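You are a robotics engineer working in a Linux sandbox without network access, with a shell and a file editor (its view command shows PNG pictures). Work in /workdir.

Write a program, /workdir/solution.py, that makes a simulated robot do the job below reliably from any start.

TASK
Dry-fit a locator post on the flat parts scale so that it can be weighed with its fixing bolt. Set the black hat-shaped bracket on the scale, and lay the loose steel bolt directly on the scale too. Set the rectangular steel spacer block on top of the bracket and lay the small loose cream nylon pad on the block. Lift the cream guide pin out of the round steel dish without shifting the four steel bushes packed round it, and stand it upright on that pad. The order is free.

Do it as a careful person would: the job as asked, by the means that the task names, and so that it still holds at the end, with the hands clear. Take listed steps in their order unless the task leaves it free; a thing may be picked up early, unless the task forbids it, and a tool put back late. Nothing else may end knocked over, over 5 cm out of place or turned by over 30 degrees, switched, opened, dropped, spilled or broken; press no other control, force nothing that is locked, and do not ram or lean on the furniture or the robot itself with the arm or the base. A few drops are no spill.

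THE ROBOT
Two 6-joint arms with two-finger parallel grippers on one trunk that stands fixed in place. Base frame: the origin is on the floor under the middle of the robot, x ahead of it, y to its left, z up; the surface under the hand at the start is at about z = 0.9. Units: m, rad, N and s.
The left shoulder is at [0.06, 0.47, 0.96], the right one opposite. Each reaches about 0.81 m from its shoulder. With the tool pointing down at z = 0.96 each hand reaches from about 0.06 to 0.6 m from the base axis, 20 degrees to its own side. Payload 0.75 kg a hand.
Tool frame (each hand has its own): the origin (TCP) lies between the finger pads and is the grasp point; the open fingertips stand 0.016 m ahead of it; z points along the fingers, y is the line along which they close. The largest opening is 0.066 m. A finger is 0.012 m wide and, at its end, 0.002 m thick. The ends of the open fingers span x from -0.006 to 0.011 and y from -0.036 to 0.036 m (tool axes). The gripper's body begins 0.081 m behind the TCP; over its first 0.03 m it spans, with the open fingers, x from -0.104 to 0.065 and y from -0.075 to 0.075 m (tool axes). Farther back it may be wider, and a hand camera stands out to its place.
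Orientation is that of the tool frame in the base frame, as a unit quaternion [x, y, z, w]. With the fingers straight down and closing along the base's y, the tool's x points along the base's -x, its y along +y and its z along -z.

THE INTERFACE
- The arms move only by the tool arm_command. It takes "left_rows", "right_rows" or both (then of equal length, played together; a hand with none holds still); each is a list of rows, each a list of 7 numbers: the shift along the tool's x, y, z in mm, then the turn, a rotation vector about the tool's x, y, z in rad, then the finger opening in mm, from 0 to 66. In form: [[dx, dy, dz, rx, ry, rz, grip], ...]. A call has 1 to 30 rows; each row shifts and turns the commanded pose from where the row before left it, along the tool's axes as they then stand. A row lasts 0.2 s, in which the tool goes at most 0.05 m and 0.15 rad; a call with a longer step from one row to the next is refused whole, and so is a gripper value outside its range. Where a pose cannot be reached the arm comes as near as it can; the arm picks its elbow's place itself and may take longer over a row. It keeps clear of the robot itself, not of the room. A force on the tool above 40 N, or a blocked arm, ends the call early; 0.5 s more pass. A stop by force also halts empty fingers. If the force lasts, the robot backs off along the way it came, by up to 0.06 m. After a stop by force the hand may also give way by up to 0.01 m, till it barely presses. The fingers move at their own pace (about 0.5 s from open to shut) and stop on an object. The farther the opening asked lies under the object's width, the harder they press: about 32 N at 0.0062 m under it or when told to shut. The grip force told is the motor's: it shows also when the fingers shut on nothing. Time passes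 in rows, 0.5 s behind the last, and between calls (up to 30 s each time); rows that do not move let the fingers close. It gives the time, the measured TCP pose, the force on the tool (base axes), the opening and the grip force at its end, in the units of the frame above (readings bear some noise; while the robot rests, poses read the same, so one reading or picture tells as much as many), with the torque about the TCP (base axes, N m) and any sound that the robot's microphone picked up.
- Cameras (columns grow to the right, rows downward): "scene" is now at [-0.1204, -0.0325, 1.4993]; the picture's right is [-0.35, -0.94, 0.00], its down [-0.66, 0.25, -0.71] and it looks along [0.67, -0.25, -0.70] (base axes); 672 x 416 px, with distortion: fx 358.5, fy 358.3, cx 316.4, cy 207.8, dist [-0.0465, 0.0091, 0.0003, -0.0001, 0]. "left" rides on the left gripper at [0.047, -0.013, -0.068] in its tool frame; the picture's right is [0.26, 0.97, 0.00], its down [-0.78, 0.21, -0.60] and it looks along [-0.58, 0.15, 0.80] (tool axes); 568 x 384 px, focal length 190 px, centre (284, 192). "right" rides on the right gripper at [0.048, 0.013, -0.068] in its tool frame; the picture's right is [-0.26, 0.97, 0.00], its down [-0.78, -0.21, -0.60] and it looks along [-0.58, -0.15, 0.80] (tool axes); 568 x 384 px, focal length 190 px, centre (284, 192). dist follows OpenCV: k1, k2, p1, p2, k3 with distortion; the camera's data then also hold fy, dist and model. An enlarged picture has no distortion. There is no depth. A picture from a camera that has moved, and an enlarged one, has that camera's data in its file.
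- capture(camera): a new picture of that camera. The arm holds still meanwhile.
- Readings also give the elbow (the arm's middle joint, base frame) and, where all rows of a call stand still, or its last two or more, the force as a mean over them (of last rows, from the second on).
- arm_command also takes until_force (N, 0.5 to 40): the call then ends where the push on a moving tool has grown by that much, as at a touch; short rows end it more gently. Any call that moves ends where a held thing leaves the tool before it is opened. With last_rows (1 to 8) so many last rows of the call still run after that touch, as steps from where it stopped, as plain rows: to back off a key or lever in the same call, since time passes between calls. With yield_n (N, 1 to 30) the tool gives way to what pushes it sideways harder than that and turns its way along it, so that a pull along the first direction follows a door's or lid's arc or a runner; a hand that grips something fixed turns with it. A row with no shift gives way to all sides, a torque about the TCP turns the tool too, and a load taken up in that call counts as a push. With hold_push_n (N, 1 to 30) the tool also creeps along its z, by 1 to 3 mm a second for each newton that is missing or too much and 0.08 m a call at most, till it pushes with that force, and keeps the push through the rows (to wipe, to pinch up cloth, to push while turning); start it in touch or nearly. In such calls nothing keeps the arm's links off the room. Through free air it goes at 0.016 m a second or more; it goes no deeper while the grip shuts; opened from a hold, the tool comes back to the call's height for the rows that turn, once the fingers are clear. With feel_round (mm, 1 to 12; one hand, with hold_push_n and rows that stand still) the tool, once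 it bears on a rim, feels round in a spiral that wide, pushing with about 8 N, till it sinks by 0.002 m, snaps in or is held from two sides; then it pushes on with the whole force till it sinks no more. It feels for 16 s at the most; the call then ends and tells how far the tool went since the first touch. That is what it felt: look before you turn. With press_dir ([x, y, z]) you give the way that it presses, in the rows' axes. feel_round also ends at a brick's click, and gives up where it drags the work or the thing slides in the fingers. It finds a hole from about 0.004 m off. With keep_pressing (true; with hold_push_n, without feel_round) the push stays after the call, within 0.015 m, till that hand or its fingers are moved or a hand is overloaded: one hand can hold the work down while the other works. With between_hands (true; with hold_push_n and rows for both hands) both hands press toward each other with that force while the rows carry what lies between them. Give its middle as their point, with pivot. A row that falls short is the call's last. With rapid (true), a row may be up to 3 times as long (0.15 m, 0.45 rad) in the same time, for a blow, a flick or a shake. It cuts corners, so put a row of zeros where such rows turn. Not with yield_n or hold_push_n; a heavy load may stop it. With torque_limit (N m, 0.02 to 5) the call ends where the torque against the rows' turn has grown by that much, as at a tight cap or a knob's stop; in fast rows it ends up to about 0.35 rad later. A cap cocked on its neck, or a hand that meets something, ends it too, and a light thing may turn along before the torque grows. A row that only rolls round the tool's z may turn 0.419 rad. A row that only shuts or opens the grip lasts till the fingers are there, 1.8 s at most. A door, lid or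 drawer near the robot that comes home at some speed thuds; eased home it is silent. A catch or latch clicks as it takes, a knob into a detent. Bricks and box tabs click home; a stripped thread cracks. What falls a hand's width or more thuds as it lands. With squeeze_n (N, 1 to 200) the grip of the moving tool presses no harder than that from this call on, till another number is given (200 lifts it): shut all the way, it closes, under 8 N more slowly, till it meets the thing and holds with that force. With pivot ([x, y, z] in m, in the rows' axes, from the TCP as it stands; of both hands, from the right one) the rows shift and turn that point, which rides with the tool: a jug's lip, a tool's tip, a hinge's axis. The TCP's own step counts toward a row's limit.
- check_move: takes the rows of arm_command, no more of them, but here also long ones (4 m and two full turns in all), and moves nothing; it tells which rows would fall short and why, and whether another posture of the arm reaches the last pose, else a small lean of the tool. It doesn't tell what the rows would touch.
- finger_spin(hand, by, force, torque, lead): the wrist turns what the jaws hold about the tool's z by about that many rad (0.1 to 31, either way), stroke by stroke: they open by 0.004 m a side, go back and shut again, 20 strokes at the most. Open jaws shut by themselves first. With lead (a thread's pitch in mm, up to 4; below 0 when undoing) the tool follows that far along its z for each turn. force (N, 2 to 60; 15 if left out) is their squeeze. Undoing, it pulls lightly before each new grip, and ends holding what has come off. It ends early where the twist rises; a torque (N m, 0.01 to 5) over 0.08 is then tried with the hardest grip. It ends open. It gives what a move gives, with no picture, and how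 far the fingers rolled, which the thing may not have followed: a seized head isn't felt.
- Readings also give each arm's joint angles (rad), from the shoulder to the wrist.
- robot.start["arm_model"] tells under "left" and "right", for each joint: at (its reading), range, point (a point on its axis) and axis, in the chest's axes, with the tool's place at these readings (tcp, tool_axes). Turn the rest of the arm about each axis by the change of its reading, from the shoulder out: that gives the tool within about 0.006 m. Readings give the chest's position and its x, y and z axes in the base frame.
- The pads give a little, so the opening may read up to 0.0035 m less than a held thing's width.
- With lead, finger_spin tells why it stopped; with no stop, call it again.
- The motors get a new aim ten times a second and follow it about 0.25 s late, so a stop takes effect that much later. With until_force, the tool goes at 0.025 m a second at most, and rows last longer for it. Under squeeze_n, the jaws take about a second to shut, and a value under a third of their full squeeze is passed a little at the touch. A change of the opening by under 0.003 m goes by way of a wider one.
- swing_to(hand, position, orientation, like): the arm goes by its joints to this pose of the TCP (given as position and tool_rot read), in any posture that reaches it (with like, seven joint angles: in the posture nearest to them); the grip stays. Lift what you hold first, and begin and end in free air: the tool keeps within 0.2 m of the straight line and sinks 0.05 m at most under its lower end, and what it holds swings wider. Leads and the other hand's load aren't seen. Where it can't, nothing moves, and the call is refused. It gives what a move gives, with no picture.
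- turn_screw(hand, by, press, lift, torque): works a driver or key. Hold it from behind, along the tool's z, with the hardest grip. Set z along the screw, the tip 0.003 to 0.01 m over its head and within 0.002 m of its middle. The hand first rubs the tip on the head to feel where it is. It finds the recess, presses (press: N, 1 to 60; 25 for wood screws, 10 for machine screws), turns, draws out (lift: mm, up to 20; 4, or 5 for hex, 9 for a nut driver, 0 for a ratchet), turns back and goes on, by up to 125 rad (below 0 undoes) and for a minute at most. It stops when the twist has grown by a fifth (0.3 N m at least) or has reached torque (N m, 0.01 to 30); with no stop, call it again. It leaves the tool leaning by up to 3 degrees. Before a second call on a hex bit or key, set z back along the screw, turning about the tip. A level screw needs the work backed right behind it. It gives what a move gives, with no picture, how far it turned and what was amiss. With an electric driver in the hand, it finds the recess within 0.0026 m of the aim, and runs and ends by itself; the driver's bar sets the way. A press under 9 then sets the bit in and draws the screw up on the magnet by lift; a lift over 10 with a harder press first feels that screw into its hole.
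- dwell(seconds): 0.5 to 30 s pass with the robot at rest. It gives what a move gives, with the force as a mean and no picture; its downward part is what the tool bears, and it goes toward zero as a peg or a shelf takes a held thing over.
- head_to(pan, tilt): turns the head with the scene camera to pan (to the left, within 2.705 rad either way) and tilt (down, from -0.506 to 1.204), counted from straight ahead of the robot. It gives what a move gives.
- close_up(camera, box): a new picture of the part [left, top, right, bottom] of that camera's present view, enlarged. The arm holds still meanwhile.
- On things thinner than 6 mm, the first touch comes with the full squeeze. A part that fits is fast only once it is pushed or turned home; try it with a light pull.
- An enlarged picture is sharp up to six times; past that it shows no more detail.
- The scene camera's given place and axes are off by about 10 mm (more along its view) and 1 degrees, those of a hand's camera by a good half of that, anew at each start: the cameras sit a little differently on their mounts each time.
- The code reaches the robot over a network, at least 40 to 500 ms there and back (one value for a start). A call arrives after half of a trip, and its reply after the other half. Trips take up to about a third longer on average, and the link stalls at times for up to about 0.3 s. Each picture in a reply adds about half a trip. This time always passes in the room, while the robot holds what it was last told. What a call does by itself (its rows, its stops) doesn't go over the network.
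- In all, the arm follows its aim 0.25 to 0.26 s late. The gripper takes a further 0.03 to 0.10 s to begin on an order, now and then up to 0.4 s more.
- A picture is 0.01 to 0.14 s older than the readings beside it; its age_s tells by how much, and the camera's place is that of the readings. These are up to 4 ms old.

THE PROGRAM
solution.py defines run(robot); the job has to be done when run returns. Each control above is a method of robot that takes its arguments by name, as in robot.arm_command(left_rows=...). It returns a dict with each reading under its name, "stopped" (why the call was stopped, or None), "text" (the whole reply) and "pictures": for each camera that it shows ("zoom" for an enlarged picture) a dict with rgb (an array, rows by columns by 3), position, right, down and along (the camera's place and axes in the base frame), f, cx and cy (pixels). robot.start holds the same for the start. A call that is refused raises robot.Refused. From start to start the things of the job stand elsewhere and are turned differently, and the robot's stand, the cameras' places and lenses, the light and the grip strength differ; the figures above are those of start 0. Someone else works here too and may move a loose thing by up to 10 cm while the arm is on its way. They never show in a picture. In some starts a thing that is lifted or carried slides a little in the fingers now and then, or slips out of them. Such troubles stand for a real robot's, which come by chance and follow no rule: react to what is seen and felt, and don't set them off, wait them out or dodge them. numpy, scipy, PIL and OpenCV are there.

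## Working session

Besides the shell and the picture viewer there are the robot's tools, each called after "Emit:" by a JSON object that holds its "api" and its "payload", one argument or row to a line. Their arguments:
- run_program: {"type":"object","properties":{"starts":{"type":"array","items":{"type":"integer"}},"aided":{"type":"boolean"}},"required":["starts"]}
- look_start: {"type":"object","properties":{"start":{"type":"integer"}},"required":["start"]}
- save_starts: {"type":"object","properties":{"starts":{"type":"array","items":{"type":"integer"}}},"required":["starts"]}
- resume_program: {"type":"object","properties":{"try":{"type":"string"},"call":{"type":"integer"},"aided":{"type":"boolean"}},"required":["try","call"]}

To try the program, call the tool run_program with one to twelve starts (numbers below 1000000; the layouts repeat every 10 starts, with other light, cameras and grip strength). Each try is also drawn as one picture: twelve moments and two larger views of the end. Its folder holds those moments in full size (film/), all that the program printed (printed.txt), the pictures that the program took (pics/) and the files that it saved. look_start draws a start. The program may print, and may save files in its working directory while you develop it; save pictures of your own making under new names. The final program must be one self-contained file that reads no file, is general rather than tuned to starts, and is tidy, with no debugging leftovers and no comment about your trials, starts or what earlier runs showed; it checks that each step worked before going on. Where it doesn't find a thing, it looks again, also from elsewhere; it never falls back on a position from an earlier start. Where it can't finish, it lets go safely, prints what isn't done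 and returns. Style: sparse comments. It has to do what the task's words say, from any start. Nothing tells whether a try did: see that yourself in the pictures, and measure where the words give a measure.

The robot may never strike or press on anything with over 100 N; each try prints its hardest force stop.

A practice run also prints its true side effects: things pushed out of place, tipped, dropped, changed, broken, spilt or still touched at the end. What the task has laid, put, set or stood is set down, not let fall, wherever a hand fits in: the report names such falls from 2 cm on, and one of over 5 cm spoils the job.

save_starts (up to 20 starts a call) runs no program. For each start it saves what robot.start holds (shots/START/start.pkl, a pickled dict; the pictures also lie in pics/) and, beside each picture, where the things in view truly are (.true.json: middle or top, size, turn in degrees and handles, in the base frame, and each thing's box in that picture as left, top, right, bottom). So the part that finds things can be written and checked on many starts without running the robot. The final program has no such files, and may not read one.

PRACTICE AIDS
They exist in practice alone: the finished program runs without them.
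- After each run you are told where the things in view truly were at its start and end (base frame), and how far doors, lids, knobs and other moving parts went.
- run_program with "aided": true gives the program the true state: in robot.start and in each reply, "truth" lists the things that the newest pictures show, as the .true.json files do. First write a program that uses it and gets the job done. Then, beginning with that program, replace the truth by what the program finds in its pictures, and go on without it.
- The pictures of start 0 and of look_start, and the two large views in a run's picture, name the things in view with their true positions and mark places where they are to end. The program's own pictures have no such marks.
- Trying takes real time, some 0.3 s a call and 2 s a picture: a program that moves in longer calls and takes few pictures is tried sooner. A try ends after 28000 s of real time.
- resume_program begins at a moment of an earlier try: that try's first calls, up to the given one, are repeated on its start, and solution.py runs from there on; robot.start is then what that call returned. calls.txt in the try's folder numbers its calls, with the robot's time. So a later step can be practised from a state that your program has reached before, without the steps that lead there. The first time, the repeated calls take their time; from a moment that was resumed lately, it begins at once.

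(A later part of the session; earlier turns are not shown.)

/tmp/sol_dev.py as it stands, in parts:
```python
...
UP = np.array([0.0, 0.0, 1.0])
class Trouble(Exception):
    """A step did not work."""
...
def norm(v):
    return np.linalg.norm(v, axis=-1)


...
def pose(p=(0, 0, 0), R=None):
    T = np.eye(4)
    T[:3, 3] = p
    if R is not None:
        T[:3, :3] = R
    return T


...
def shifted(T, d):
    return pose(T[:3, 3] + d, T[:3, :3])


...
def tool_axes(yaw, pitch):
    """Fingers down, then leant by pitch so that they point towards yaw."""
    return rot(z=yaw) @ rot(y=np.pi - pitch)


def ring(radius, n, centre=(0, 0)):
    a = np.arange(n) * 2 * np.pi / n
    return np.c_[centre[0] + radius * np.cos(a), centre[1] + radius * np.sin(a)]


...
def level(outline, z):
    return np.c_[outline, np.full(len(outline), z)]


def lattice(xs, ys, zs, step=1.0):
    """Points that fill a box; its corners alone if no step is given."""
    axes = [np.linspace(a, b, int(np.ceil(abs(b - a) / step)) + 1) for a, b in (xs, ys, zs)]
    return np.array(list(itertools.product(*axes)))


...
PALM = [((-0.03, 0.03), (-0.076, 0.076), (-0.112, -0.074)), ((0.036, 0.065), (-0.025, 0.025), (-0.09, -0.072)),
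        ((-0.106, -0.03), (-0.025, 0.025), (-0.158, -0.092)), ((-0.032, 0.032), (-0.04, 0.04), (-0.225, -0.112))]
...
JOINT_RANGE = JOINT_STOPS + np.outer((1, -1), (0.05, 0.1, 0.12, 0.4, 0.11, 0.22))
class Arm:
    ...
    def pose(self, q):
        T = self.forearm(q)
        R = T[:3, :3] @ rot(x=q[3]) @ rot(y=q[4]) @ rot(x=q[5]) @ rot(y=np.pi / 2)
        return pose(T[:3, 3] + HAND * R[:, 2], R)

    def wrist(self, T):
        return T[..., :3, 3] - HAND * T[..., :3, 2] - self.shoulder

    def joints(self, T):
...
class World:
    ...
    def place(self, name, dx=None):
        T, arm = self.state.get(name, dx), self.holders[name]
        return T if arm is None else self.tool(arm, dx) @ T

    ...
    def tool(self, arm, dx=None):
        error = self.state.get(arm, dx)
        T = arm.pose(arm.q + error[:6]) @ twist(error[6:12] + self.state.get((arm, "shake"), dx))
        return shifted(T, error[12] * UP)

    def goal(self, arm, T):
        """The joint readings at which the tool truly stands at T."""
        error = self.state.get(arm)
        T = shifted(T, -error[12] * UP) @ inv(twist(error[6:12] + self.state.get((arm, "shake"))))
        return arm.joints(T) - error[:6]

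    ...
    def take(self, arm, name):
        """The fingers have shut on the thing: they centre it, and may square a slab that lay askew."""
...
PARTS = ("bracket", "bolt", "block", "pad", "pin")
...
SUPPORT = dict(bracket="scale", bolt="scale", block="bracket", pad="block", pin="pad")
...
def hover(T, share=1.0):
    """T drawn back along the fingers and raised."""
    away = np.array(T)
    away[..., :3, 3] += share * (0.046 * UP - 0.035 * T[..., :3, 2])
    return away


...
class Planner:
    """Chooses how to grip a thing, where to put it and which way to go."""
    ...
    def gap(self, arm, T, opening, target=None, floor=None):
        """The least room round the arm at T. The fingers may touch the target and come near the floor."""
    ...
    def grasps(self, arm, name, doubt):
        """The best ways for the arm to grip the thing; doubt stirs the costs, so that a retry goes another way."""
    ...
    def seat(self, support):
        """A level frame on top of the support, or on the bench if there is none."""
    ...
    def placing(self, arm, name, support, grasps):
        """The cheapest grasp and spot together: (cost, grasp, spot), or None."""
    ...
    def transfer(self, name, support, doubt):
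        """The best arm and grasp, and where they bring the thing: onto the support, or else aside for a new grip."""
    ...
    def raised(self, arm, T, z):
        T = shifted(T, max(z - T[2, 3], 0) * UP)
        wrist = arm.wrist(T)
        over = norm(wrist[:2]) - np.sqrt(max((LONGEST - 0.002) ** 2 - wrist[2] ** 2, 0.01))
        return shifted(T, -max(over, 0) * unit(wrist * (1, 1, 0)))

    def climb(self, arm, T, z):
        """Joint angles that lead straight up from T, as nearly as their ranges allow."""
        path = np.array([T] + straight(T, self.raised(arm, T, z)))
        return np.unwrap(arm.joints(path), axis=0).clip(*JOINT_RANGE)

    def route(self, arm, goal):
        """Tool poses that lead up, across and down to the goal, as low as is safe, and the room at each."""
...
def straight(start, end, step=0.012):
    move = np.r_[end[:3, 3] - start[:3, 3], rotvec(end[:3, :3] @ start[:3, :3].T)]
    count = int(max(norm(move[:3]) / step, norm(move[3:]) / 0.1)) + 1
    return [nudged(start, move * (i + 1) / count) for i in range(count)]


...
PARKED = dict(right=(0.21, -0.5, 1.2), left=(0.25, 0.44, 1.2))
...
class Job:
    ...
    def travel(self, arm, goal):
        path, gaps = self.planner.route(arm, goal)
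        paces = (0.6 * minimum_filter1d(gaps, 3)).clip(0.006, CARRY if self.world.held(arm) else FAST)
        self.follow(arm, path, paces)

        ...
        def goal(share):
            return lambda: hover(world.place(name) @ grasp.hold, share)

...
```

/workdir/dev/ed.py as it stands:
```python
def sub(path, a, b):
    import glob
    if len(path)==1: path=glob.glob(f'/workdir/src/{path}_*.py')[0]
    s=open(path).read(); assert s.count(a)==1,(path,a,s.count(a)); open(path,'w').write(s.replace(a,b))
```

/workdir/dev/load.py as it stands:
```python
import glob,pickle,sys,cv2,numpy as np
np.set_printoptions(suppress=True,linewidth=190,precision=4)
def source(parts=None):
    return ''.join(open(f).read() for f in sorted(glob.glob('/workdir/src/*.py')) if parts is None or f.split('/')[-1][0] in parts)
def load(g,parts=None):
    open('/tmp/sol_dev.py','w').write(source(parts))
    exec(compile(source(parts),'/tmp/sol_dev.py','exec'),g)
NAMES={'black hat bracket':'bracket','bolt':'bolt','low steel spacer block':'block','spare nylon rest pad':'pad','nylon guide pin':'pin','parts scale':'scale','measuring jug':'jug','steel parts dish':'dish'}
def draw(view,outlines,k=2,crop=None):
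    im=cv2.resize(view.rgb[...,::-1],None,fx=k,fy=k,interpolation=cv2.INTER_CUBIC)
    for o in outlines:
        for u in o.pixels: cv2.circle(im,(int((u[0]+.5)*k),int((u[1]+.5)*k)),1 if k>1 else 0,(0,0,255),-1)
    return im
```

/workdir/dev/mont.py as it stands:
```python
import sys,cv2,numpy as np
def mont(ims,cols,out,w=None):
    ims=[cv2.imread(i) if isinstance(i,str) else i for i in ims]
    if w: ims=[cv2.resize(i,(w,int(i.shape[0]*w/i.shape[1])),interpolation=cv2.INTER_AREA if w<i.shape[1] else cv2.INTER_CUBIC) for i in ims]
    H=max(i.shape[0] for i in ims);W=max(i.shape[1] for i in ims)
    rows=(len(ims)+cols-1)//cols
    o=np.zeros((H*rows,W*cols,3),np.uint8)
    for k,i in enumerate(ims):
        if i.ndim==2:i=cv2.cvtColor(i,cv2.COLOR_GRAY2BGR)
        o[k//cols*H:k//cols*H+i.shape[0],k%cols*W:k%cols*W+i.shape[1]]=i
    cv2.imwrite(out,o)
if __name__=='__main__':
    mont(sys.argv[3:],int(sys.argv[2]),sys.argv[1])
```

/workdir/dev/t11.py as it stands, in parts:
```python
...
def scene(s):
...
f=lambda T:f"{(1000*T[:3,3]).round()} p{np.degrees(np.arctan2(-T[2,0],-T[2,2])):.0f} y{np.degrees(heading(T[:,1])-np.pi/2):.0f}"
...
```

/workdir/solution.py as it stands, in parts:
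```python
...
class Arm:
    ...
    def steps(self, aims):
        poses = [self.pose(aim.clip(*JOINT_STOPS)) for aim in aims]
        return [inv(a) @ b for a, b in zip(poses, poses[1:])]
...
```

View /workdir/runs/022_start86/film/11_311s.png

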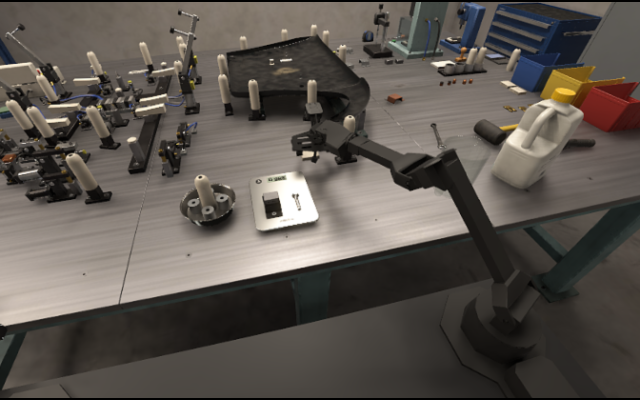

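```bash
cd /workdir && python3 - <<'E'
import sys,pickle,numpy as np
sys.path.insert(0,'dev')
from load import source
g={}; exec(source(),g)
L=pickle.load(open('runs/022_start86/log.pkl','rb'))
print(L[129][2]['text'][700:1500])
class R: start=L[0][2]
arm=g['Arm'](R,'right')
lag=pickle.load(open('runs/022_start86/lag.pkl','rb'))
aim=[l for l in lag if l[0]=='right'][-1][3]
aims=[aim+np.r_[0.015*i,0,0,0,0,0] for i in range(11)]
rows=[[*map(float,np.r_[1000*T[:3,3],g['rotvec'](T[:3,:3]),0])] for T in arm.steps(aims)]
r129=L[129][1]['right_rows'][:19]
open('solution.py','w').write(f'''
def show(r): print(r["stopped"], r["right_position"], r["right_joint angles"], r["right_ft_force"])
def run(robot):
    show(robot.arm_command(right_rows={rows!r}))
    show(robot.arm_command(right_rows={r129!r}))
    for i in range(3):
        show(robot.arm_command(right_rows=[[-5.5,0,-5.5,0,0,0,0]]*5))
''')
E
```

```text
0001, -0.0001, 0.96]
chest axes: [[1.0, 0.0, 0.0], [0.0, 1.0, 0.0], [0.0, 0.0, 1.0]]
head pan, tilt: [-0.218, 0.761]
stops so far: 1, the hardest at 40 N
stopped in row 17 (right hand): the force on the tool passed its limit at 40 N (the readings are from after the stop); the commanded pose is now the measured one
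```

Emit:
{"api": "resume_program", "payload": {
  "try": "022_start86",
  "call": 128,
  "aided": true
}}

```text
start 86: the program ran to its end; ended at 301 s after 5 calls; force stops 0; side effects: rest pad is still touched; picture: runs/023_start86/film.png
truly, at the start (base frame, m): black hat bracket middle [0.485, -0.346, 0.911], turned 31.0 degrees; parts scale pan top [0.492, -0.091, 0.918], turned 90.0 degrees; bolt middle [0.396, -0.374, 0.909], turned -102.0 degrees; low steel spacer block middle [0.346, -0.19, 0.908], turned -131.0 degrees; spare nylon rest pad middle [0.71, -0.234, 0.907], turned -178.0 degrees; nylon guide pin middle [0.52, 0.109, 0.969], turned 90.0 degrees; steel spacer bush middle [0.52, 0.147, 0.929], turned 90.0 degrees; steel spacer bush middle [0.52, 0.071, 0.929], turned 90.0 degrees; steel spacer bush middle [0.482, 0.109, 0.929], turned 90.0 degrees; steel spacer bush middle [0.558, 0.109, 0.929], turned 90.0 degrees; steel parts dish middle [0.52, 0.109, 0.921], turned 90.0 degrees; measuring jug middle [0.44, -0.58, 0.972], turned 120.0 degrees; parts scale middle [0.51, -0.091, 0.909], turned 90.0 degrees; parts scale tare button middle [0.596, -0.036, 0.919], slid to -0.0 (shut 0.0, open 0.002)
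truly, at the end (base frame, m): black hat bracket middle [0.482, -0.059, 0.929], turned 1.0 degrees; parts scale pan top [0.492, -0.091, 0.918], turned 90.0 degrees; bolt middle [0.474, -0.129, 0.927], turned 179.0 degrees; low steel spacer block middle [0.484, -0.06, 0.948], turned -89.0 degrees; spare nylon rest pad middle [0.66, -0.141, 1.066], turned -169.0 degrees; nylon guide pin middle [0.52, 0.109, 0.969], turned 90.0 degrees; steel spacer bush middle [0.52, 0.147, 0.929], turned 90.0 degrees; steel spacer bush middle [0.52, 0.071, 0.929], turned 90.0 degrees; steel spacer bush middle [0.482, 0.109, 0.929], turned 90.0 degrees; steel spacer bush middle [0.558, 0.109, 0.929], turned 90.0 degrees; parts scale tare button middle [0.596, -0.036, 0.919], slid to -0.0 (shut 0.0, open 0.002); parts scale middle [0.51, -0.091, 0.909], turned 90.0 degrees; steel parts dish middle [0.52, 0.109, 0.921], turned 90.0 degrees
truly, parts that move: parts scale tare button slides from 0 (shut) to 2 (open) mm: -0 at the start, -0 to -0 on the way, -0 at the end
None [0.6671, -0.146, 0.9539] [0.572, 0.82, 0.0, 0.831, -0.403, 0.81, 0.628] [17.5, 9.9, 3.1]
None [0.6627, -0.1454, 1.0119] [0.576, 0.82, 0.0, 0.627, -0.333, 1.014, 0.531] [17.6, 12.2, 3.5]
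None [0.6607, -0.1459, 1.0719] [0.574, 0.908, 0.0, 0.267, -0.295, 1.234, 0.442] [-9.5, -4.4, -1.5]
None [0.6608, -0.1457, 1.0743] [0.574, 0.909, 0.0, 0.26, -0.293, 1.236, 0.442] [-0.5, 0.1, 2.9]
None [0.6586, -0.1477, 1.0739] [0.574, 0.906, 0.0, 0.262, -0.293, 1.251, 0.438] [-9.3, -5.3, -2.7]
```

```bash
cd /workdir && ls runs/022_start86/pics | grep png | tail -12; ls runs/022_start86/pics | grep png | head -8; python3 dev/mont.py view/m86.png 2 runs/022_start86/film/10_269s.png runs/022_start86/film/11_311s.png $(ls runs/022_start86/pics/*right.png | tail -5 | sed -n '1p;2p;4p;5p')
```

```text
123_right.png
125_right.png
127_right.png
131_right.png
133_right.png
136_right.png
140_right.png
144_right.png
147_right.png
149_right.png
152_right.png
155_right.png
000_left.png
000_right.png
000_scene.png
004_scene.png
005_zoom.png
006_zoom.png
007_zoom.png
008_zoom.png
```

View /workdir/view/m86.png

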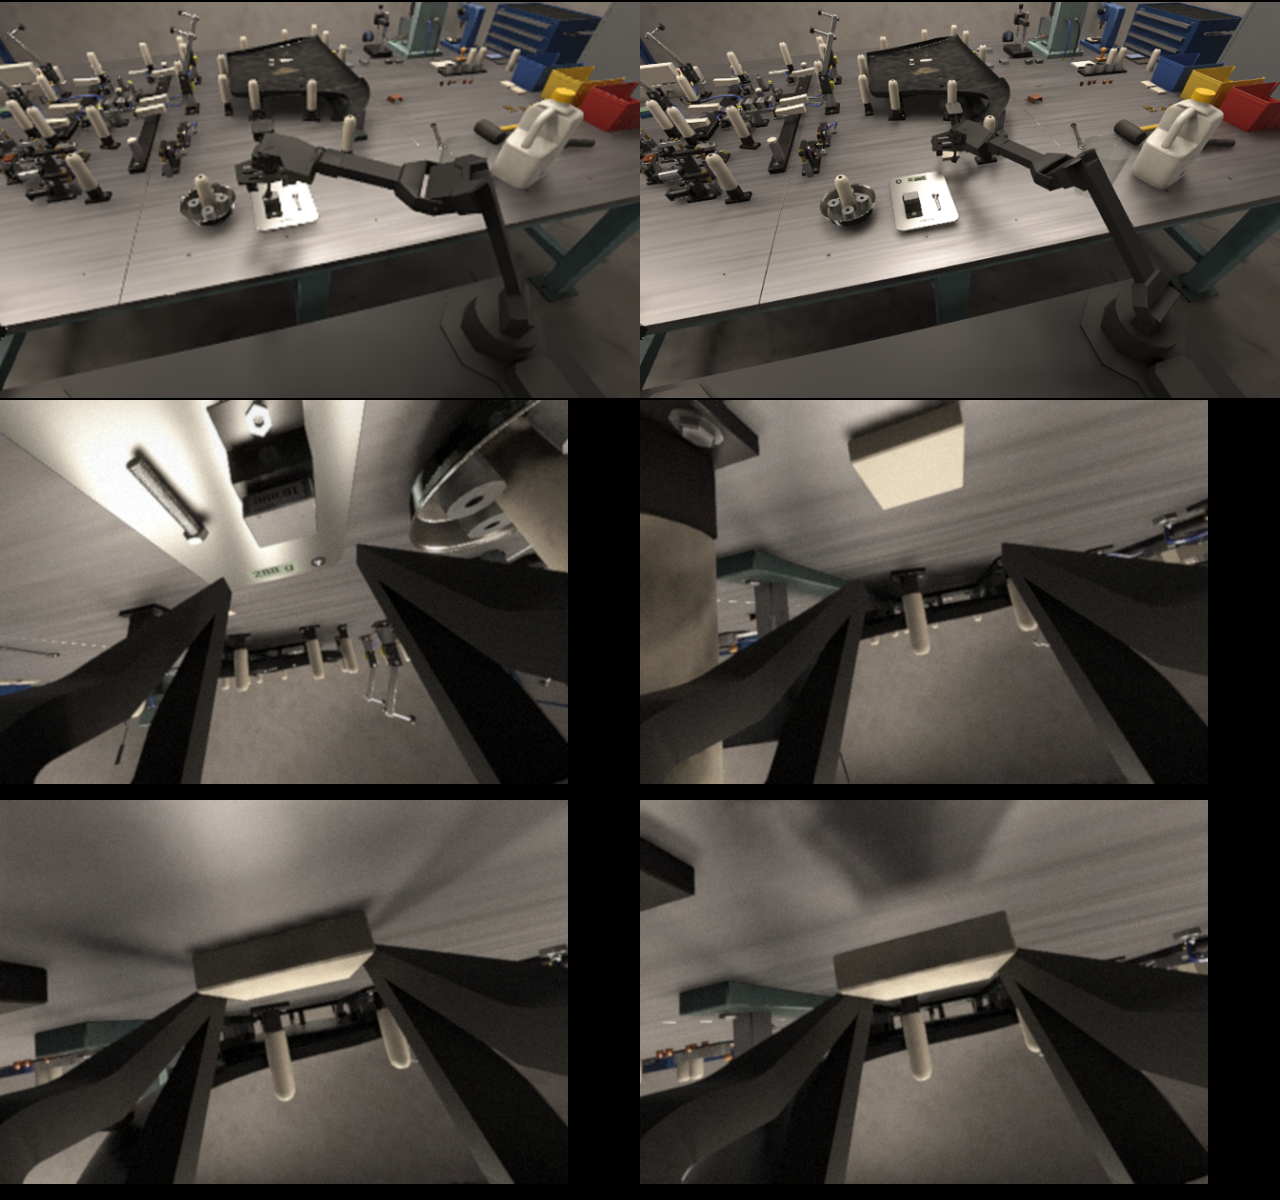

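```bash
cd /workdir && cat dev/t11.py; cat dev/load.py; for r in 011_start1 011_start6 012_start11 013_start21 013_start26 015_start36 016_start41 016_start46 016_start51 020_start71; do echo $r; grep "plan pad" runs/$r/trace.txt | cut -c1-150 | head -3; done
```

```text
import sys,time,json; sys.path.insert(0,'dev')
from load import *
load(globals())
class R: pass
def scene(s):
    r=R(); r.start=pickle.load(open(f'shots/{s}/start.pkl','rb')); w=World(r)
    tr=json.load(open(glob.glob(f'shots/{s}/pics/*scene*.true.json')[0])); tr=tr if isinstance(tr,list) else tr['things']
    tr={NAMES[t['name']]:t for t in tr if t['name'] in NAMES}
    def put(n,x,y,z,a): w.state.put(n,pose((x,y,z+SHAPES[n].half[2]),rot(z=a)),np.zeros(6)); w.holders[n]=None
    for n in ('scale','bracket','pad','block','bolt'):
        t=tr[n]; put(n,*t['centre'][:2],.9,np.radians(t['yaw']-90*(n=='scale')))
    x,y=tr['scale']['centre'][:2]; put('dish',x+.01,y+.2,.9,0); put('pin',x+.01,y+.2,.914,0)
    x,y=tr['jug']['centre'][:2]; put('jug',x+.011,y-.016,.9,0); put('post',x+.216,y+.246,.9,0)
    return w
f=lambda T:f"{(1000*T[:3,3]).round()} p{np.degrees(np.arctan2(-T[2,0],-T[2,2])):.0f} y{np.degrees(heading(T[:,1])-np.pi/2):.0f}"
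if __name__=='__main__':
  for s in eval(sys.argv[1]):
    w=scene(s); P=Planner(w)
    for n in PARTS:
        t0=time.time()
        try: arm,g,_=P.transfer(n,SUPPORT[n],0)
        except TypeError as e: print(s,n,"no grip"); break
        c,g,spot=P.placing(arm,n,SUPPORT[n],[g]); T=w.place(n)@g.hold; S=P.seat(SUPPORT[n])@spot
        print(s,n,arm.side,f'{c:.1f} ({g.cost:.1f}) w{g.width}',f(T),f'gap {1000*P.gap(arm,T,g.opening,n,w.bottom(n)):.0f} span {norm(arm.wrist(T)):.3f} ->',f(S@g.hold),f'{norm(arm.wrist(S@g.hold)):.3f}',(spot[:2,3]*1000).round(),f'{time.time()-t0:.1f}s')
        w.state.values[n]=S
import glob,pickle,sys,cv2,numpy as np
np.set_printoptions(suppress=True,linewidth=190,precision=4)
def source(parts=None):
    return ''.join(open(f).read() for f in sorted(glob.glob('/workdir/src/*.py')) if parts is None or f.split('/')[-1][0] in parts)
def load(g,parts=None):
    open('/tmp/sol_dev.py','w').write(source(parts))
    exec(compile(source(parts),'/tmp/sol_dev.py','exec'),g)
NAMES={'black hat bracket':'bracket','bolt':'bolt','low steel spacer block':'block','spare nylon rest pad':'pad','nylon guide pin':'pin','parts scale':'scale','measuring jug':'jug','steel parts dish':'dish'}
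def draw(view,outlines,k=2,crop=None):
    im=cv2.resize(view.rgb[...,::-1],None,fx=k,fy=k,interpolation=cv2.INTER_CUBIC)
    for o in outlines:
        for u in o.pixels: cv2.circle(im,(int((u[0]+.5)*k),int((u[1]+.5)*k)),1 if k>1 else 0,(0,0,255),-1)
    return im
011_start1
[118] plan pad right cost 4.0 (4.0) w 0.06 [ 693.2 -170.5  916.3] pitch 51 yaw -14 -> [489.1 -17.1 972.9] pitch 51 yaw 89
[131] plan pad right cost 4.0 (4.0) w 0.06 [ 693.4 -171.3  916.3] pitch 51 yaw -14 -> [488.3 -16.9 972.7] pitch 51 yaw 88
[144] plan pad right cost 0.0 (0.0) w 0.0588 [ 692.2 -173.9  953.7] pitch 51 yaw -14 -> [488.5 -15.  970.8] pitch 50 yaw 88
011_start6
[85] plan pad right cost 4.5 (4.5) w 0.06 [ 709.7 -228.3  917.2] pitch 46 yaw 3 -> [467.2 -73.4 973.4] pitch 46 yaw 1
[95] plan pad right cost 0.0 (0.0) w 0.0588 [ 709.6 -230.2  953.1] pitch 46 yaw 2 -> [467.7 -73.4 973.4] pitch 45 yaw 1
012_start11
[108] plan pad right cost 4.1 (4.1) w 0.06 [ 694.6 -171.9  916.3] pitch 51 yaw -14 -> [463.8 -21.3 973.3] pitch 51 yaw 89
[119] plan pad right cost 0.0 (0.0) w 0.059 [ 689.8 -175.4  950.9] pitch 51 yaw -14 -> [464.2 -21.6 972.6] pitch 50 yaw 88
013_start21
[86] plan pad right cost 4.0 (4.0) w 0.06 [ 691.6 -168.   916.4] pitch 51 yaw -14 -> [457.3 -16.1 973. ] pitch 51 yaw 89
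[100] plan pad right cost 0.0 (0.0) w 0.0589 [ 686.8 -169.2  956.7] pitch 51 yaw -14 -> [457.2 -18.2 973.4] pitch 50 yaw 89
013_start26
[79] plan pad right cost 4.7 (4.7) w 0.06 [ 711.  -232.9  917.1] pitch 46 yaw 2 -> [467.6 -77.4 973.4] pitch 46 yaw 0
[89] plan pad right cost 0.0 (0.0) w 0.0589 [ 709.7 -233.   959. ] pitch 46 yaw 3 -> [469.  -76.5 974.6] pitch 46 yaw 0
015_start36
[111] plan pad right cost 4.5 (4.5) w 0.06 [ 711.9 -231.9  917.1] pitch 46 yaw 2 -> [484.  -59.1 973.5] pitch 46 yaw 0
[122] plan pad right cost 0.0 (0.0) w 0.0588 [ 710.3 -233.3  957.5] pitch 46 yaw 2 -> [486.4 -58.2 972.1] pitch 46 yaw -0
016_start41
[108] plan pad right cost 4.0 (4.0) w 0.06 [ 691.9 -169.2  916.2] pitch 51 yaw -14 -> [463.7 -13.1 973.2] pitch 51 yaw 89
[120] plan pad right cost 0.0 (0.0) w 0.0592 [ 688.3 -170.7  954.6] pitch 51 yaw -14 -> [456.8  -5.4 972.3] pitch 52 yaw -2
016_start46
[128] plan pad right cost 4.5 (4.5) w 0.06 [ 712.8 -238.9  917.3] pitch 46 yaw 2 -> [471.8 -84.2 973.6] pitch 46 yaw -1
[138] plan pad right cost 0.0 (0.0) w 0.0588 [ 712.7 -239.8  959.1] pitch 46 yaw 2 -> [471.6 -83.9 975. ] pitch 45 yaw -1
016_start51
[81] plan pad right cost 4.0 (3.9) w 0.06 [ 691.  -167.4  916.4] pitch 51 yaw -13 -> [459.5 -20.3 973.1] pitch 51 yaw 89
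[95] plan pad right cost 0.0 (0.0) w 0.0591 [ 689.1 -168.7  961.3] pitch 51 yaw -14 -> [459.1 -20.2 971.1] pitch 50 yaw 89
020_start71
[111] plan pad right cost 4.1 (4.1) w 0.06 [ 695.  -171.8  916.2] pitch 51 yaw -14 -> [488.2 -21.4 972.8] pitch 51 yaw 89
[123] plan pad right cost 0.0 (0.0) w 0.0588 [ 690.9 -174.5  948. ] pitch 50 yaw -15 -> [487.9 -22.3 973.3] pitch 50 yaw 89
```

```bash
cd /workdir && cp -r src src_v3 && python3 - <<'E'
import sys; sys.path.insert(0,'dev')
from ed import sub
sub('a','''PALM_CLOUD = np.vstack([lattice(*box, step=0.03) for box in PALM])''','''PALM_CLOUD = np.vstack([lattice(*box, step=step) for box, step in zip(PALM, (0.013, 0.02, 0.03, 0.03))])''')
sub('g','''Grasp = collections''','''SIDESTEPS = np.r_[[(0, 0, 0)], level(ring(0.03, 8), 0.012)]
Grasp = collections''')
sub('g','''    def climb(self, arm, T, z):
        """Joint angles that lead straight up from T, as nearly as their ranges allow."""
        path = np.array([T] + straight(T, self.raised(arm, T, z)))
        return np.unwrap(arm.joints(path), axis=0).clip(*JOINT_RANGE)
''','''    def climb(self, arm, T, step, z):
        """Joint angles that lead from T a step aside and then straight up, as nearly as their ranges allow."""
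        aside = self.raised(arm, shifted(T, step), 0) if step.any() else T
        path = [T] + straight(T, aside) * bool(step.any()) + straight(aside, self.raised(arm, aside, z))
        return np.unwrap(arm.joints(np.array(path)), axis=0).clip(*JOINT_RANGE)

    def sidestep(self, arm, T):
        """The step that keeps the rising hand from grazing a tall thing beside it."""
        def cost(step):
            gaps = [self.gap(arm, arm.pose(q), arm.opening) for q in self.climb(arm, T, step, T[2, 3] + 0.12)]
            return (np.clip(1 - np.array(gaps) / 0.016, 0, None) ** 2).sum() + 0.6 * step.any()

        return min(SIDESTEPS, key=cost)
''')
sub('g','''        for rise in (0, 0.015, 0.03, 0.05, 0.08, 0.12, 0.16, 0.2):
            z = max(start[2, 3], goal[2, 3]) + rise
            up, down = self.climb(arm, start, z), self.climb(arm, goal, z)[::-1]
''','''        leave, arrive = self.sidestep(arm, start), self.sidestep(arm, goal)
        for rise in (0, 0.015, 0.03, 0.05, 0.08, 0.12, 0.16, 0.2):
            z = max(start[2, 3], goal[2, 3]) + rise
            up, down = self.climb(arm, start, leave, z), self.climb(arm, goal, arrive, z)[::-1]
''')
E
cat > dev/t27.py <<'E'
import sys,time; sys.path.insert(0,'dev')
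from t11 import *
w=scene(6); P=Planner(w); arm=w.arms[0]
print({n:w.place(n)[:2,3] for n in w.holders})
w.state.values['post']=pose((*(w.place('pad')[:2,3]+(-0.053,-0.101)),0.98))
for n in PARTS[:3]:
    a,g,_=P.transfer(n,SUPPORT[n],0); c,g,spot=P.placing(a,n,SUPPORT[n],[g]); w.state.values[n]=P.seat(SUPPORT[n])@spot
t0=time.time(); gs=P.grasps(arm,'pad',0); print('t',time.time()-t0)
for g in gs[:8]:
    T=w.place('pad')@g.hold
    print(f(T),f'{g.cost:.1f}',[round(1000*P.gap(arm,hover(T,s),g.opening,'pad',.9)) for s in (0,.3,.6,1)],round(norm(arm.wrist(T)),3))
a,g,_=P.transfer('pad','block',0); T=w.place('pad')@g.hold; print('chosen',f(T))
def show(goal):
    t0=time.time(); path,gaps=P.route(arm,goal)
    print('step',P.sidestep(arm,w.tool(arm)),P.sidestep(arm,goal),'n',len(path),'top',max(T[2,3] for T in path).round(3),(gaps*1000).round().astype(int).clip(None,99)[:24],'min',gaps.min().round(4),f'{time.time()-t0:.1f}s')
arm.opening=.066
arm.q=arm.joints(pose((.48,-.06,1.0),tool_axes(0,.5))); show(hover(T))
arm.q=arm.joints(shifted(T,0.012*UP)); show(pose(PARKED['right'],tool_axes(0,.2)))
arm.q=arm.joints(T); w.take(arm,'pad'); arm.opening=.059
arm.q=arm.joints(shifted(T,0.036*UP))
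for yaw in (0,np.pi/2): show(pose((.488,-.06,.997),tool_axes(yaw,.8)))
E
python3 dev/t27.py
```

```text
{'scale': array([ 0.51 , -0.091]), 'bracket': array([ 0.485, -0.346]), 'pad': array([ 0.71 , -0.234]), 'block': array([ 0.346, -0.19 ]), 'bolt': array([ 0.396, -0.374]), 'dish': array([0.52 , 0.109]), 'pin': array([0.52 , 0.109]), 'jug': array([ 0.451, -0.596]), 'post': array([ 0.656, -0.334])}
t 0.6890523433685303
[ 703. -234.  917.] p46 y2 4.5 [4, 4, 4, 5] 0.558
[ 704. -234.  918.] p40 y2 4.7 [4, 4, 4, 4] 0.575
[ 703. -234.  917.] p46 y-4 4.7 [9, 9, 10, 14] 0.565
[ 702. -234.  916.] p51 y2 4.8 [4, 4, 4, 9] 0.545
[ 702. -233.  916.] p51 y-4 5.0 [8, 10, 13, 20] 0.552
[ 704. -234.  918.] p40 y-4 5.1 [9, 9, 9, 12] 0.581
[ 697. -234.  918.] p40 y2 5.3 [4, 4, 4, 7] 0.569
[ 696. -234.  917.] p46 y2 5.3 [4, 4, 4, 8] 0.552
chosen [ 703. -234.  917.] p46 y2
step [0. 0. 0.] [0. 0. 0.] n 19 top 1.0 [28 31 42 46 46 48 53 57 62 63 64 66 69 53 38 24 10  8  5] min 0.0051 1.1s
step [0.0212 0.0212 0.012 ] [0. 0. 0.] n 84 top 1.243 [ 4  8 12 22 20 18 16 14 13 15 19 19 22 25 30 34 40 46 52 60 68 77 87 97] min 0.0045 1.2s
step [0.    0.03  0.012] [0. 0. 0.] n 33 top 0.997 [14 24 34 34 34 34 42 50 59 67 67 64 62 60 60 59 59 54 50 47 45 44 43 43] min 0.0136 1.2s
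step [0.    0.03  0.012] [0. 0. 0.] n 33 top 1.012 [14 24 34 34 34 34 34 39 44 49 54 59 58 55 50 46 43 43 43 38 34 35 36 37] min 0.0136 1.2s
```

```bash
cd /workdir && python3 - <<'E'
import sys; sys.path.insert(0,'dev')
from ed import sub
sub('g','''    return np.inf if gap < 0.0005 else 2.5 * (max(0.018 - gap, 0) / 0.015) ** 2 + 8000 * max(0.003 - gap, 0)''','''    return np.inf if gap < 0.0005 else max(0.018 / gap - 1, 0)''')
sub('g','''        aside = self.raised(arm, shifted(T, step), 0) if step.any() else T
        path = [T] + straight(T, aside) * bool(step.any()) + straight(aside, self.raised(arm, aside, z))
        return''','''        path = [T] + (straight(T, self.raised(arm, shifted(T, step), 0)) if step.any() else [])
        path += straight(path[-1], self.raised(arm, path[-1], z))
        return''')
sub('g','''            return (np.clip(1 - np.array(gaps) / 0.016, 0, None) ** 2).sum() + 0.6 * step.any()

        return min(SIDESTEPS, key=cost)
''','''            return (np.clip(1 - np.array(gaps) / 0.016, 0, None) ** 2).sum()

        upright = cost(np.zeros(3))
        step = min(SIDESTEPS, key=cost) if upright > 0.6 else np.zeros(3)
        return step if step.any() and cost(step) < upright - 0.6 else np.zeros(3)
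''')
sub('g','''SIDESTEPS = np.r_[[(0, 0, 0)], level(ring(0.03, 8), 0.012)]''','''SIDESTEPS = level(ring(0.03, 8), 0.012)''')
sub('g','''        upright = cost(np.zeros(3))
        step = min(SIDESTEPS, key=cost) if upright > 0.6 else np.zeros(3)
        return step if step.any() and cost(step) < upright - 0.6 else np.zeros(3)
''','''        worthwhile = cost(np.zeros(3)) - 0.6
        better = [step for step in SIDESTEPS if worthwhile > 0 and cost(step) < worthwhile]
        return min(better, key=cost, default=np.zeros(3))
''')
sub('g','''        """Tool poses that lead up, across and down to the goal, as low as is safe, and the room at each."""''','''        """The lowest safe way up, across and down to the goal: what room it lacks, its poses and the room at each."""''')
sub('g','''        if best[0] > 0.013:
            raise Trouble(f"the {arm.side} hand finds no clear way")
        return best[1:]
''','''        return best
''')
sub('h','''    def travel(self, arm, goal):
        path, gaps = self.planner.route(arm, goal)
''','''    def travel(self, arm, goal, leaving=False):
        """Go round what is in the way. A hand that is leaving takes the best way out, however tight."""
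        lack, path, gaps = self.planner.route(arm, goal)
        if lack > 0.013 and not leaving:
            raise Trouble(f"the {arm.side} hand finds no clear way")
''')
sub('h','''                self.travel(arm, goal)
            self.parked.add(arm)''','''                self.travel(arm, goal, leaving=True)
            self.parked.add(arm)''')
E
sed -i 's/t0=time.time(); path,gaps=P.route/t0=time.time(); lack,path,gaps=P.route/' dev/t27.py; python3 dev/t27.py; awk 'length>120' src/*.py; grep -n "route(" dev/*.py | head; python3 dev/t11.py "range(10)" > /tmp/new.txt; cut -c1-140 /tmp/new.txt
```

```text
{'scale': array([ 0.51 , -0.091]), 'bracket': array([ 0.485, -0.346]), 'pad': array([ 0.71 , -0.234]), 'block': array([ 0.346, -0.19 ]), 'bolt': array([ 0.396, -0.374]), 'dish': array([0.52 , 0.109]), 'pin': array([0.52 , 0.109]), 'jug': array([ 0.451, -0.596]), 'post': array([ 0.656, -0.334])}
t 0.6846137046813965
[ 703. -234.  917.] p46 y-4 4.8 [9, 9, 10, 14] 0.565
[ 702. -233.  916.] p51 y-4 5.2 [8, 10, 13, 20] 0.552
[ 704. -234.  918.] p40 y-4 5.2 [9, 9, 9, 12] 0.581
[ 697. -234.  917.] p46 y-4 5.5 [8, 9, 11, 17] 0.56
[ 698. -234.  918.] p40 y-4 5.7 [8, 8, 8, 13] 0.576
[ 697. -234.  916.] p51 y-4 5.8 [8, 11, 16, 21] 0.547
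[ 691. -234.  916.] p51 y-4 6.1 [9, 14, 19, 22] 0.542
[ 692. -234.  917.] p46 y-4 6.2 [8, 10, 14, 20] 0.555
chosen [ 703. -234.  917.] p46 y-4
step [0. 0. 0.] [0. 0. 0.] n 18 top 1.0 [28 32 44 47 47 49 56 62 64 65 66 69 64 48 33 19 16 14] min 0.0142 0.1s
step [-0.03   0.     0.012] [0. 0. 0.] n 84 top 1.242 [ 5  9 13 16 16 15 14 14 14 16 20 23 26 28 31 33 39 46 55 65 75 86 96 99] min 0.0052 2.2s
step [0.    0.03  0.012] [0. 0. 0.] n 34 top 0.997 [19 29 39 39 39 39 47 55 63 71 70 67 65 63 62 62 62 60 55 51 48 47 47 46] min 0.0188 0.9s
step [0.    0.03  0.012] [0. 0. 0.] n 34 top 1.012 [19 29 39 38 38 38 39 44 48 53 58 61 57 53 48 44 40 39 39 39 36 33 33 34] min 0.0188 1.0s
dev/solution_013.py:1355:    def route(self, arm, goal):
dev/solution_013.py:1411:        path, gaps = self.planner.route(arm, goal)
dev/solution_016.py:1390:    def route(self, arm, goal):
dev/solution_016.py:1447:        path, gaps = self.planner.route(arm, goal)
dev/solution_final1.py:1390:    def route(self, arm, goal):
dev/solution_final1.py:1447:        path, gaps = self.planner.route(arm, goal)
dev/solution_final2.py:1395:    def route(self, arm, goal):
dev/solution_final2.py:1451:        path, gaps = self.planner.route(arm, goal)
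dev/t16.py:21:            arm.q=arm.joints(pose(PARKED[arm.side],tool_axes(0,.2))); path,gaps=P.route(arm,hover(T@gr.hold))
dev/t27.py:14:    t0=time.time(); lack,path,gaps=P.route(arm,goal)
0 bracket right 0.2 (0.1) w0.044 [ 372. -287.  926.] p22 y-252 gap 52 span 0.384 -> [437. -60. 944.] p22 y0 0.537 [  0. -10.] 1.4s
0 bolt right 2.0 (0.6) w0.0096 [ 339. -405.  917.] p40 y-73 gap 30 span 0.325 -> [408.   0. 935.] p40 y0 0.534 [-30.  50.] 2.3s
0 block right 0.1 (0.1) w0.03 [ 486. -183.  919.] p22 y-243 gap 24 span 0.530 -> [436. -60. 959.] p22 y0 0.541 [0. 0.] 0.7s
0 pad right 2.0 (2.0) w0.06 [ 580. -252.  919.] p22 y18 gap 32 span 0.510 -> [440. -64. 975.] p22 y90 0.543 [0. 0.] 1.5s
0 pin left 0.2 (0.2) w0.036 [467. 154. 987.] p46 y-75 gap 28 span 0.442 -> [ 438.  -56. 1043.] p46 y-60 0.552 [0. 0.] 0.6s
1 bracket right 0.3 (0.1) w0.044 [ 466. -280.  925.] p32 y-33 gap 43 span 0.425 -> [467. -14. 943.] p32 y90 0.558 [-20. -10.] 1.3s
1 bolt right 1.2 (0.4) w0.0096 [ 381. -126.  916.] p46 y-30 gap 18 span 0.470 -> [537. -33. 934.] p46 y90 0.571 [ 50. -30.] 2.7s
1 block right 0.4 (0.4) w0.04 [ 361. -186.  918.] p40 y-39 gap 31 span 0.431 -> [467. -16. 958.] p40 y90 0.542 [0. 0.] 0.8s
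1 pad right 4.6 (4.6) w0.06 [ 696. -165.  916.] p51 y-14 gap 11 span 0.600 -> [459. -10. 972.] p51 y-0 0.539 [0. 0.] 0.9s
1 pin left 0.1 (0.1) w0.036 [514. 204. 988.] p40 y-75 gap 28 span 0.479 -> [ 464.   -7. 1044.] p40 y-45 0.551 [0. 0.] 0.5s
2 bracket right 3.5 (3.4) w0.0485 [ 453. -405.  925.] p32 y-89 gap 39 span 0.448 -> [384. -45. 943.] p32 y-270 0.480 [ 0. 10.] 1.3s
2 bolt right 1.0 (0.1) w0.0096 [ 312. -250.  919.] p-0 y-269 gap 38 span 0.370 -> [ 370. -100.  937.] p-0 y0 0.514 [-20. -50.] 2.6s
2 block right 0.0 (0.0) w0.03 [ 394. -213.  919.] p22 y60 gap 53 span 0.382 -> [384. -44. 959.] p22 y90 0.512 [0. 0.] 0.7s
2 pad right 0.0 (0.0) w0.046 [ 530. -286.  919.] p22 y20 gap 54 span 0.454 -> [384. -44. 975.] p22 y90 0.518 [0. 0.] 0.9s
2 pin left 0.1 (0.1) w0.036 [411. 154. 988.] p40 y-75 gap 28 span 0.413 -> [ 383.  -36. 1044.] p40 y-75 0.535 [0. 0.] 0.9s
3 bracket right 2.8 (0.9) w0.044 [ 549. -357.  926.] p12 y-1 gap 9 span 0.489 -> [452. -97. 944.] p12 y90 0.544 [-40.  20.] 1.4s
3 bolt right 0.2 (0.2) w0.0096 [ 346. -338.  918.] p22 y76 gap 18 span 0.310 -> [ 522. -143.  936.] p22 y90 0.550 [ 30. -30.] 1.9s
3 block right 0.0 (0.0) w0.04 [ 489. -257.  919.] p22 y76 gap 38 span 0.458 -> [448. -95. 959.] p22 y0 0.522 [0. 0.] 0.7s
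3 pad right 2.8 (2.8) w0.06 [ 605. -265.  918.] p40 y-13 gap 11 span 0.493 -> [446. -95. 974.] p40 y0 0.484 [0. 0.] 3.3s
3 pin left 0.3 (0.2) w0.036 [519.  90. 987.] p51 y-75 gap 29 span 0.502 -> [ 450.  -91. 1043.] p51 y-60 0.568 [0. 0.] 0.7s
4 bracket right 0.1 (0.0) w0.044 [ 543. -286.  926.] p22 y51 gap 34 span 0.478 -> [418. -40. 944.] p22 y0 0.542 [ 0. 10.] 1.3s
4 bolt right 1.0 (0.1) w0.0096 [ 317. -387.  919.] p-0 y-68 gap 27 span 0.314 -> [ 407. -100.  937.] p-0 y0 0.537 [-20. -50.] 2.7s
4 block right 0.0 (0.0) w0.04 [ 392. -254.  919.] p22 y4 gap 62 span 0.363 -> [421. -44. 959.] p22 y90 0.536 [0. 0.] 1.1s
4 pad right 0.0 (0.0) w0.046 [ 546. -190.  919.] p32 y-269 gap 43 span 0.534 -> [416. -40. 975.] p32 y-0 0.530 [0. 0.] 1.3s
4 pin left 0.1 (0.1) w0.036 [448. 154. 988.] p40 y-75 gap 28 span 0.442 -> [ 418.  -37. 1044.] p40 y-45 0.549 [0. 0.] 0.8s
5 bracket right 1.1 (0.0) w0.044 [ 553. -379.  925.] p32 y-46 gap 27 span 0.471 -> [478. -69. 943.] p32 y0 0.531 [-10.  30.] 1.3s
5 bolt right 0.3 (0.1) w0.0096 [ 384. -408.  919.] p-0 y66 gap 17 span 0.366 -> [ 466. -149.  937.] p-0 y0 0.547 [-20. -50.] 1.8s
5 block right 0.1 (0.1) w0.04 [ 474. -288.  919.] p32 y-7 gap 42 span 0.387 -> [482. -74. 959.] p32 y90 0.539 [0. 0.] 0.7s
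5 pad right 0.1 (0.1) w0.046 [ 561. -282.  919.] p32 y40 gap 34 span 0.455 -> [482. -74. 975.] p32 y90 0.544 [0. 0.] 0.8s
5 pin left 0.3 (0.2) w0.036 [519. 106. 987.] p51 y-75 gap 29 span 0.495 -> [ 479.  -66. 1043.] p51 y-45 0.566 [0. 0.] 0.6s
6 bracket right 0.9 (0.0) w0.044 [ 482. -348.  926.] p22 y31 gap 35 span 0.398 -> [462. -84. 944.] p22 y90 0.536 [-30.  10.] 1.3s
6 bolt right 0.7 (0.1) w0.0096 [ 396. -373.  918.] p22 y77 gap 23 span 0.351 -> [ 532. -119.  936.] p22 y90 0.570 [ 40. -30.] 1.8s
6 block right 0.0 (0.0) w0.03 [ 344. -193.  919.] p22 y49 gap 47 span 0.353 -> [458. -81. 959.] p22 y0 0.538 [0. 0.] 0.9s
6 pad right 5.0 (5.0) w0.06 [ 703. -234.  917.] p46 y-4 gap 8 span 0.565 -> [461. -88. 973.] p46 y84 0.479 [0. 0.] 0.9s
6 pin left 0.3 (0.2) w0.036 [519. 114. 987.] p51 y-75 gap 29 span 0.491 -> [ 460.  -77. 1043.] p51 y-60 0.563 [0. 0.] 0.8s
7 bracket right 0.2 (0.1) w0.044 [ 469. -326.  926.] p22 y-264 gap 29 span 0.449 -> [420. -40. 944.] p22 y0 0.543 [ 0. 10.] 1.4s
7 bolt right 1.0 (0.1) w0.0096 [ 377. -362.  919.] p-0 y33 gap 52 span 0.371 -> [ 409. -100.  937.] p-0 y0 0.539 [-20. -50.] 2.1s
7 block right 0.0 (0.0) w0.03 [ 530. -210.  919.] p22 y10 gap 38 span 0.489 -> [423. -44. 959.] p22 y90 0.538 [0. 0.] 0.7s
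7 pad right 0.0 (0.0) w0.046 [ 613. -208.  919.] p32 y43 gap 26 span 0.528 -> [418. -40. 975.] p32 y0 0.531 [0. 0.] 0.8s
7 pin left 0.1 (0.1) w0.036 [450. 154. 988.] p40 y-75 gap 28 span 0.444 -> [ 421.  -37. 1044.] p40 y-60 0.548 [0. 0.] 0.6s
8 bracket right 0.2 (0.0) w0.044 [ 501. -206.  926.] p22 y-253 gap 50 span 0.524 -> [442. -60. 944.] p22 y0 0.539 [-10. -10.] 1.3s
8 bolt right 2.3 (0.1) w0.0096 [ 308. -332.  918.] p22 y26 gap 61 span 0.253 -> [415.   0. 936.] p22 y0 0.570 [-30.  50.] 1.9s
8 block right 0.0 (0.0) w0.03 [ 446. -343.  919.] p22 y-16 gap 62 span 0.376 -> [445. -64. 959.] p22 y90 0.540 [0. 0.] 0.9s
8 pad right 2.0 (2.0) w0.06 [ 626. -250.  919.] p32 y-20 gap 19 span 0.547 -> [445. -65. 975.] p32 y90 0.521 [0. 0.] 2.2s
8 pin left 0.2 (0.2) w0.036 [479. 150. 987.] p46 y0 gap 28 span 0.453 -> [ 443.  -56. 1043.] p46 y-60 0.554 [0. 0.] 0.6s
9 bracket right 0.3 (0.2) w0.044 [ 534. -396.  926.] p22 y-92 gap 24 span 0.522 -> [434. -60. 944.] p22 y0 0.535 [  0. -10.] 1.3s
9 bolt right 1.9 (0.3) w0.0096 [ 314. -378.  918.] p-25 y42 gap 45 span 0.377 -> [396.   0. 936.] p-25 y-180 0.556 [-30.  50.] 1.8s
9 block right 0.0 (0.0) w0.04 [ 334. -261.  919.] p22 y1 gap 62 span 0.322 -> [433. -60. 959.] p22 y-0 0.540 [0. 0.] 0.6s
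9 pad right 0.3 (0.3) w0.046 [ 548. -244.  919.] p22 y-259 gap 22 span 0.544 -> [437. -64. 975.] p22 y90 0.541 [0. 0.] 1.1s
9 pin left 0.2 (0.2) w0.036 [464. 154. 987.] p46 y-75 gap 28 span 0.440 -> [ 435.  -56. 1043.] p46 y-60 0.550 [0. 0.] 0.6s
```

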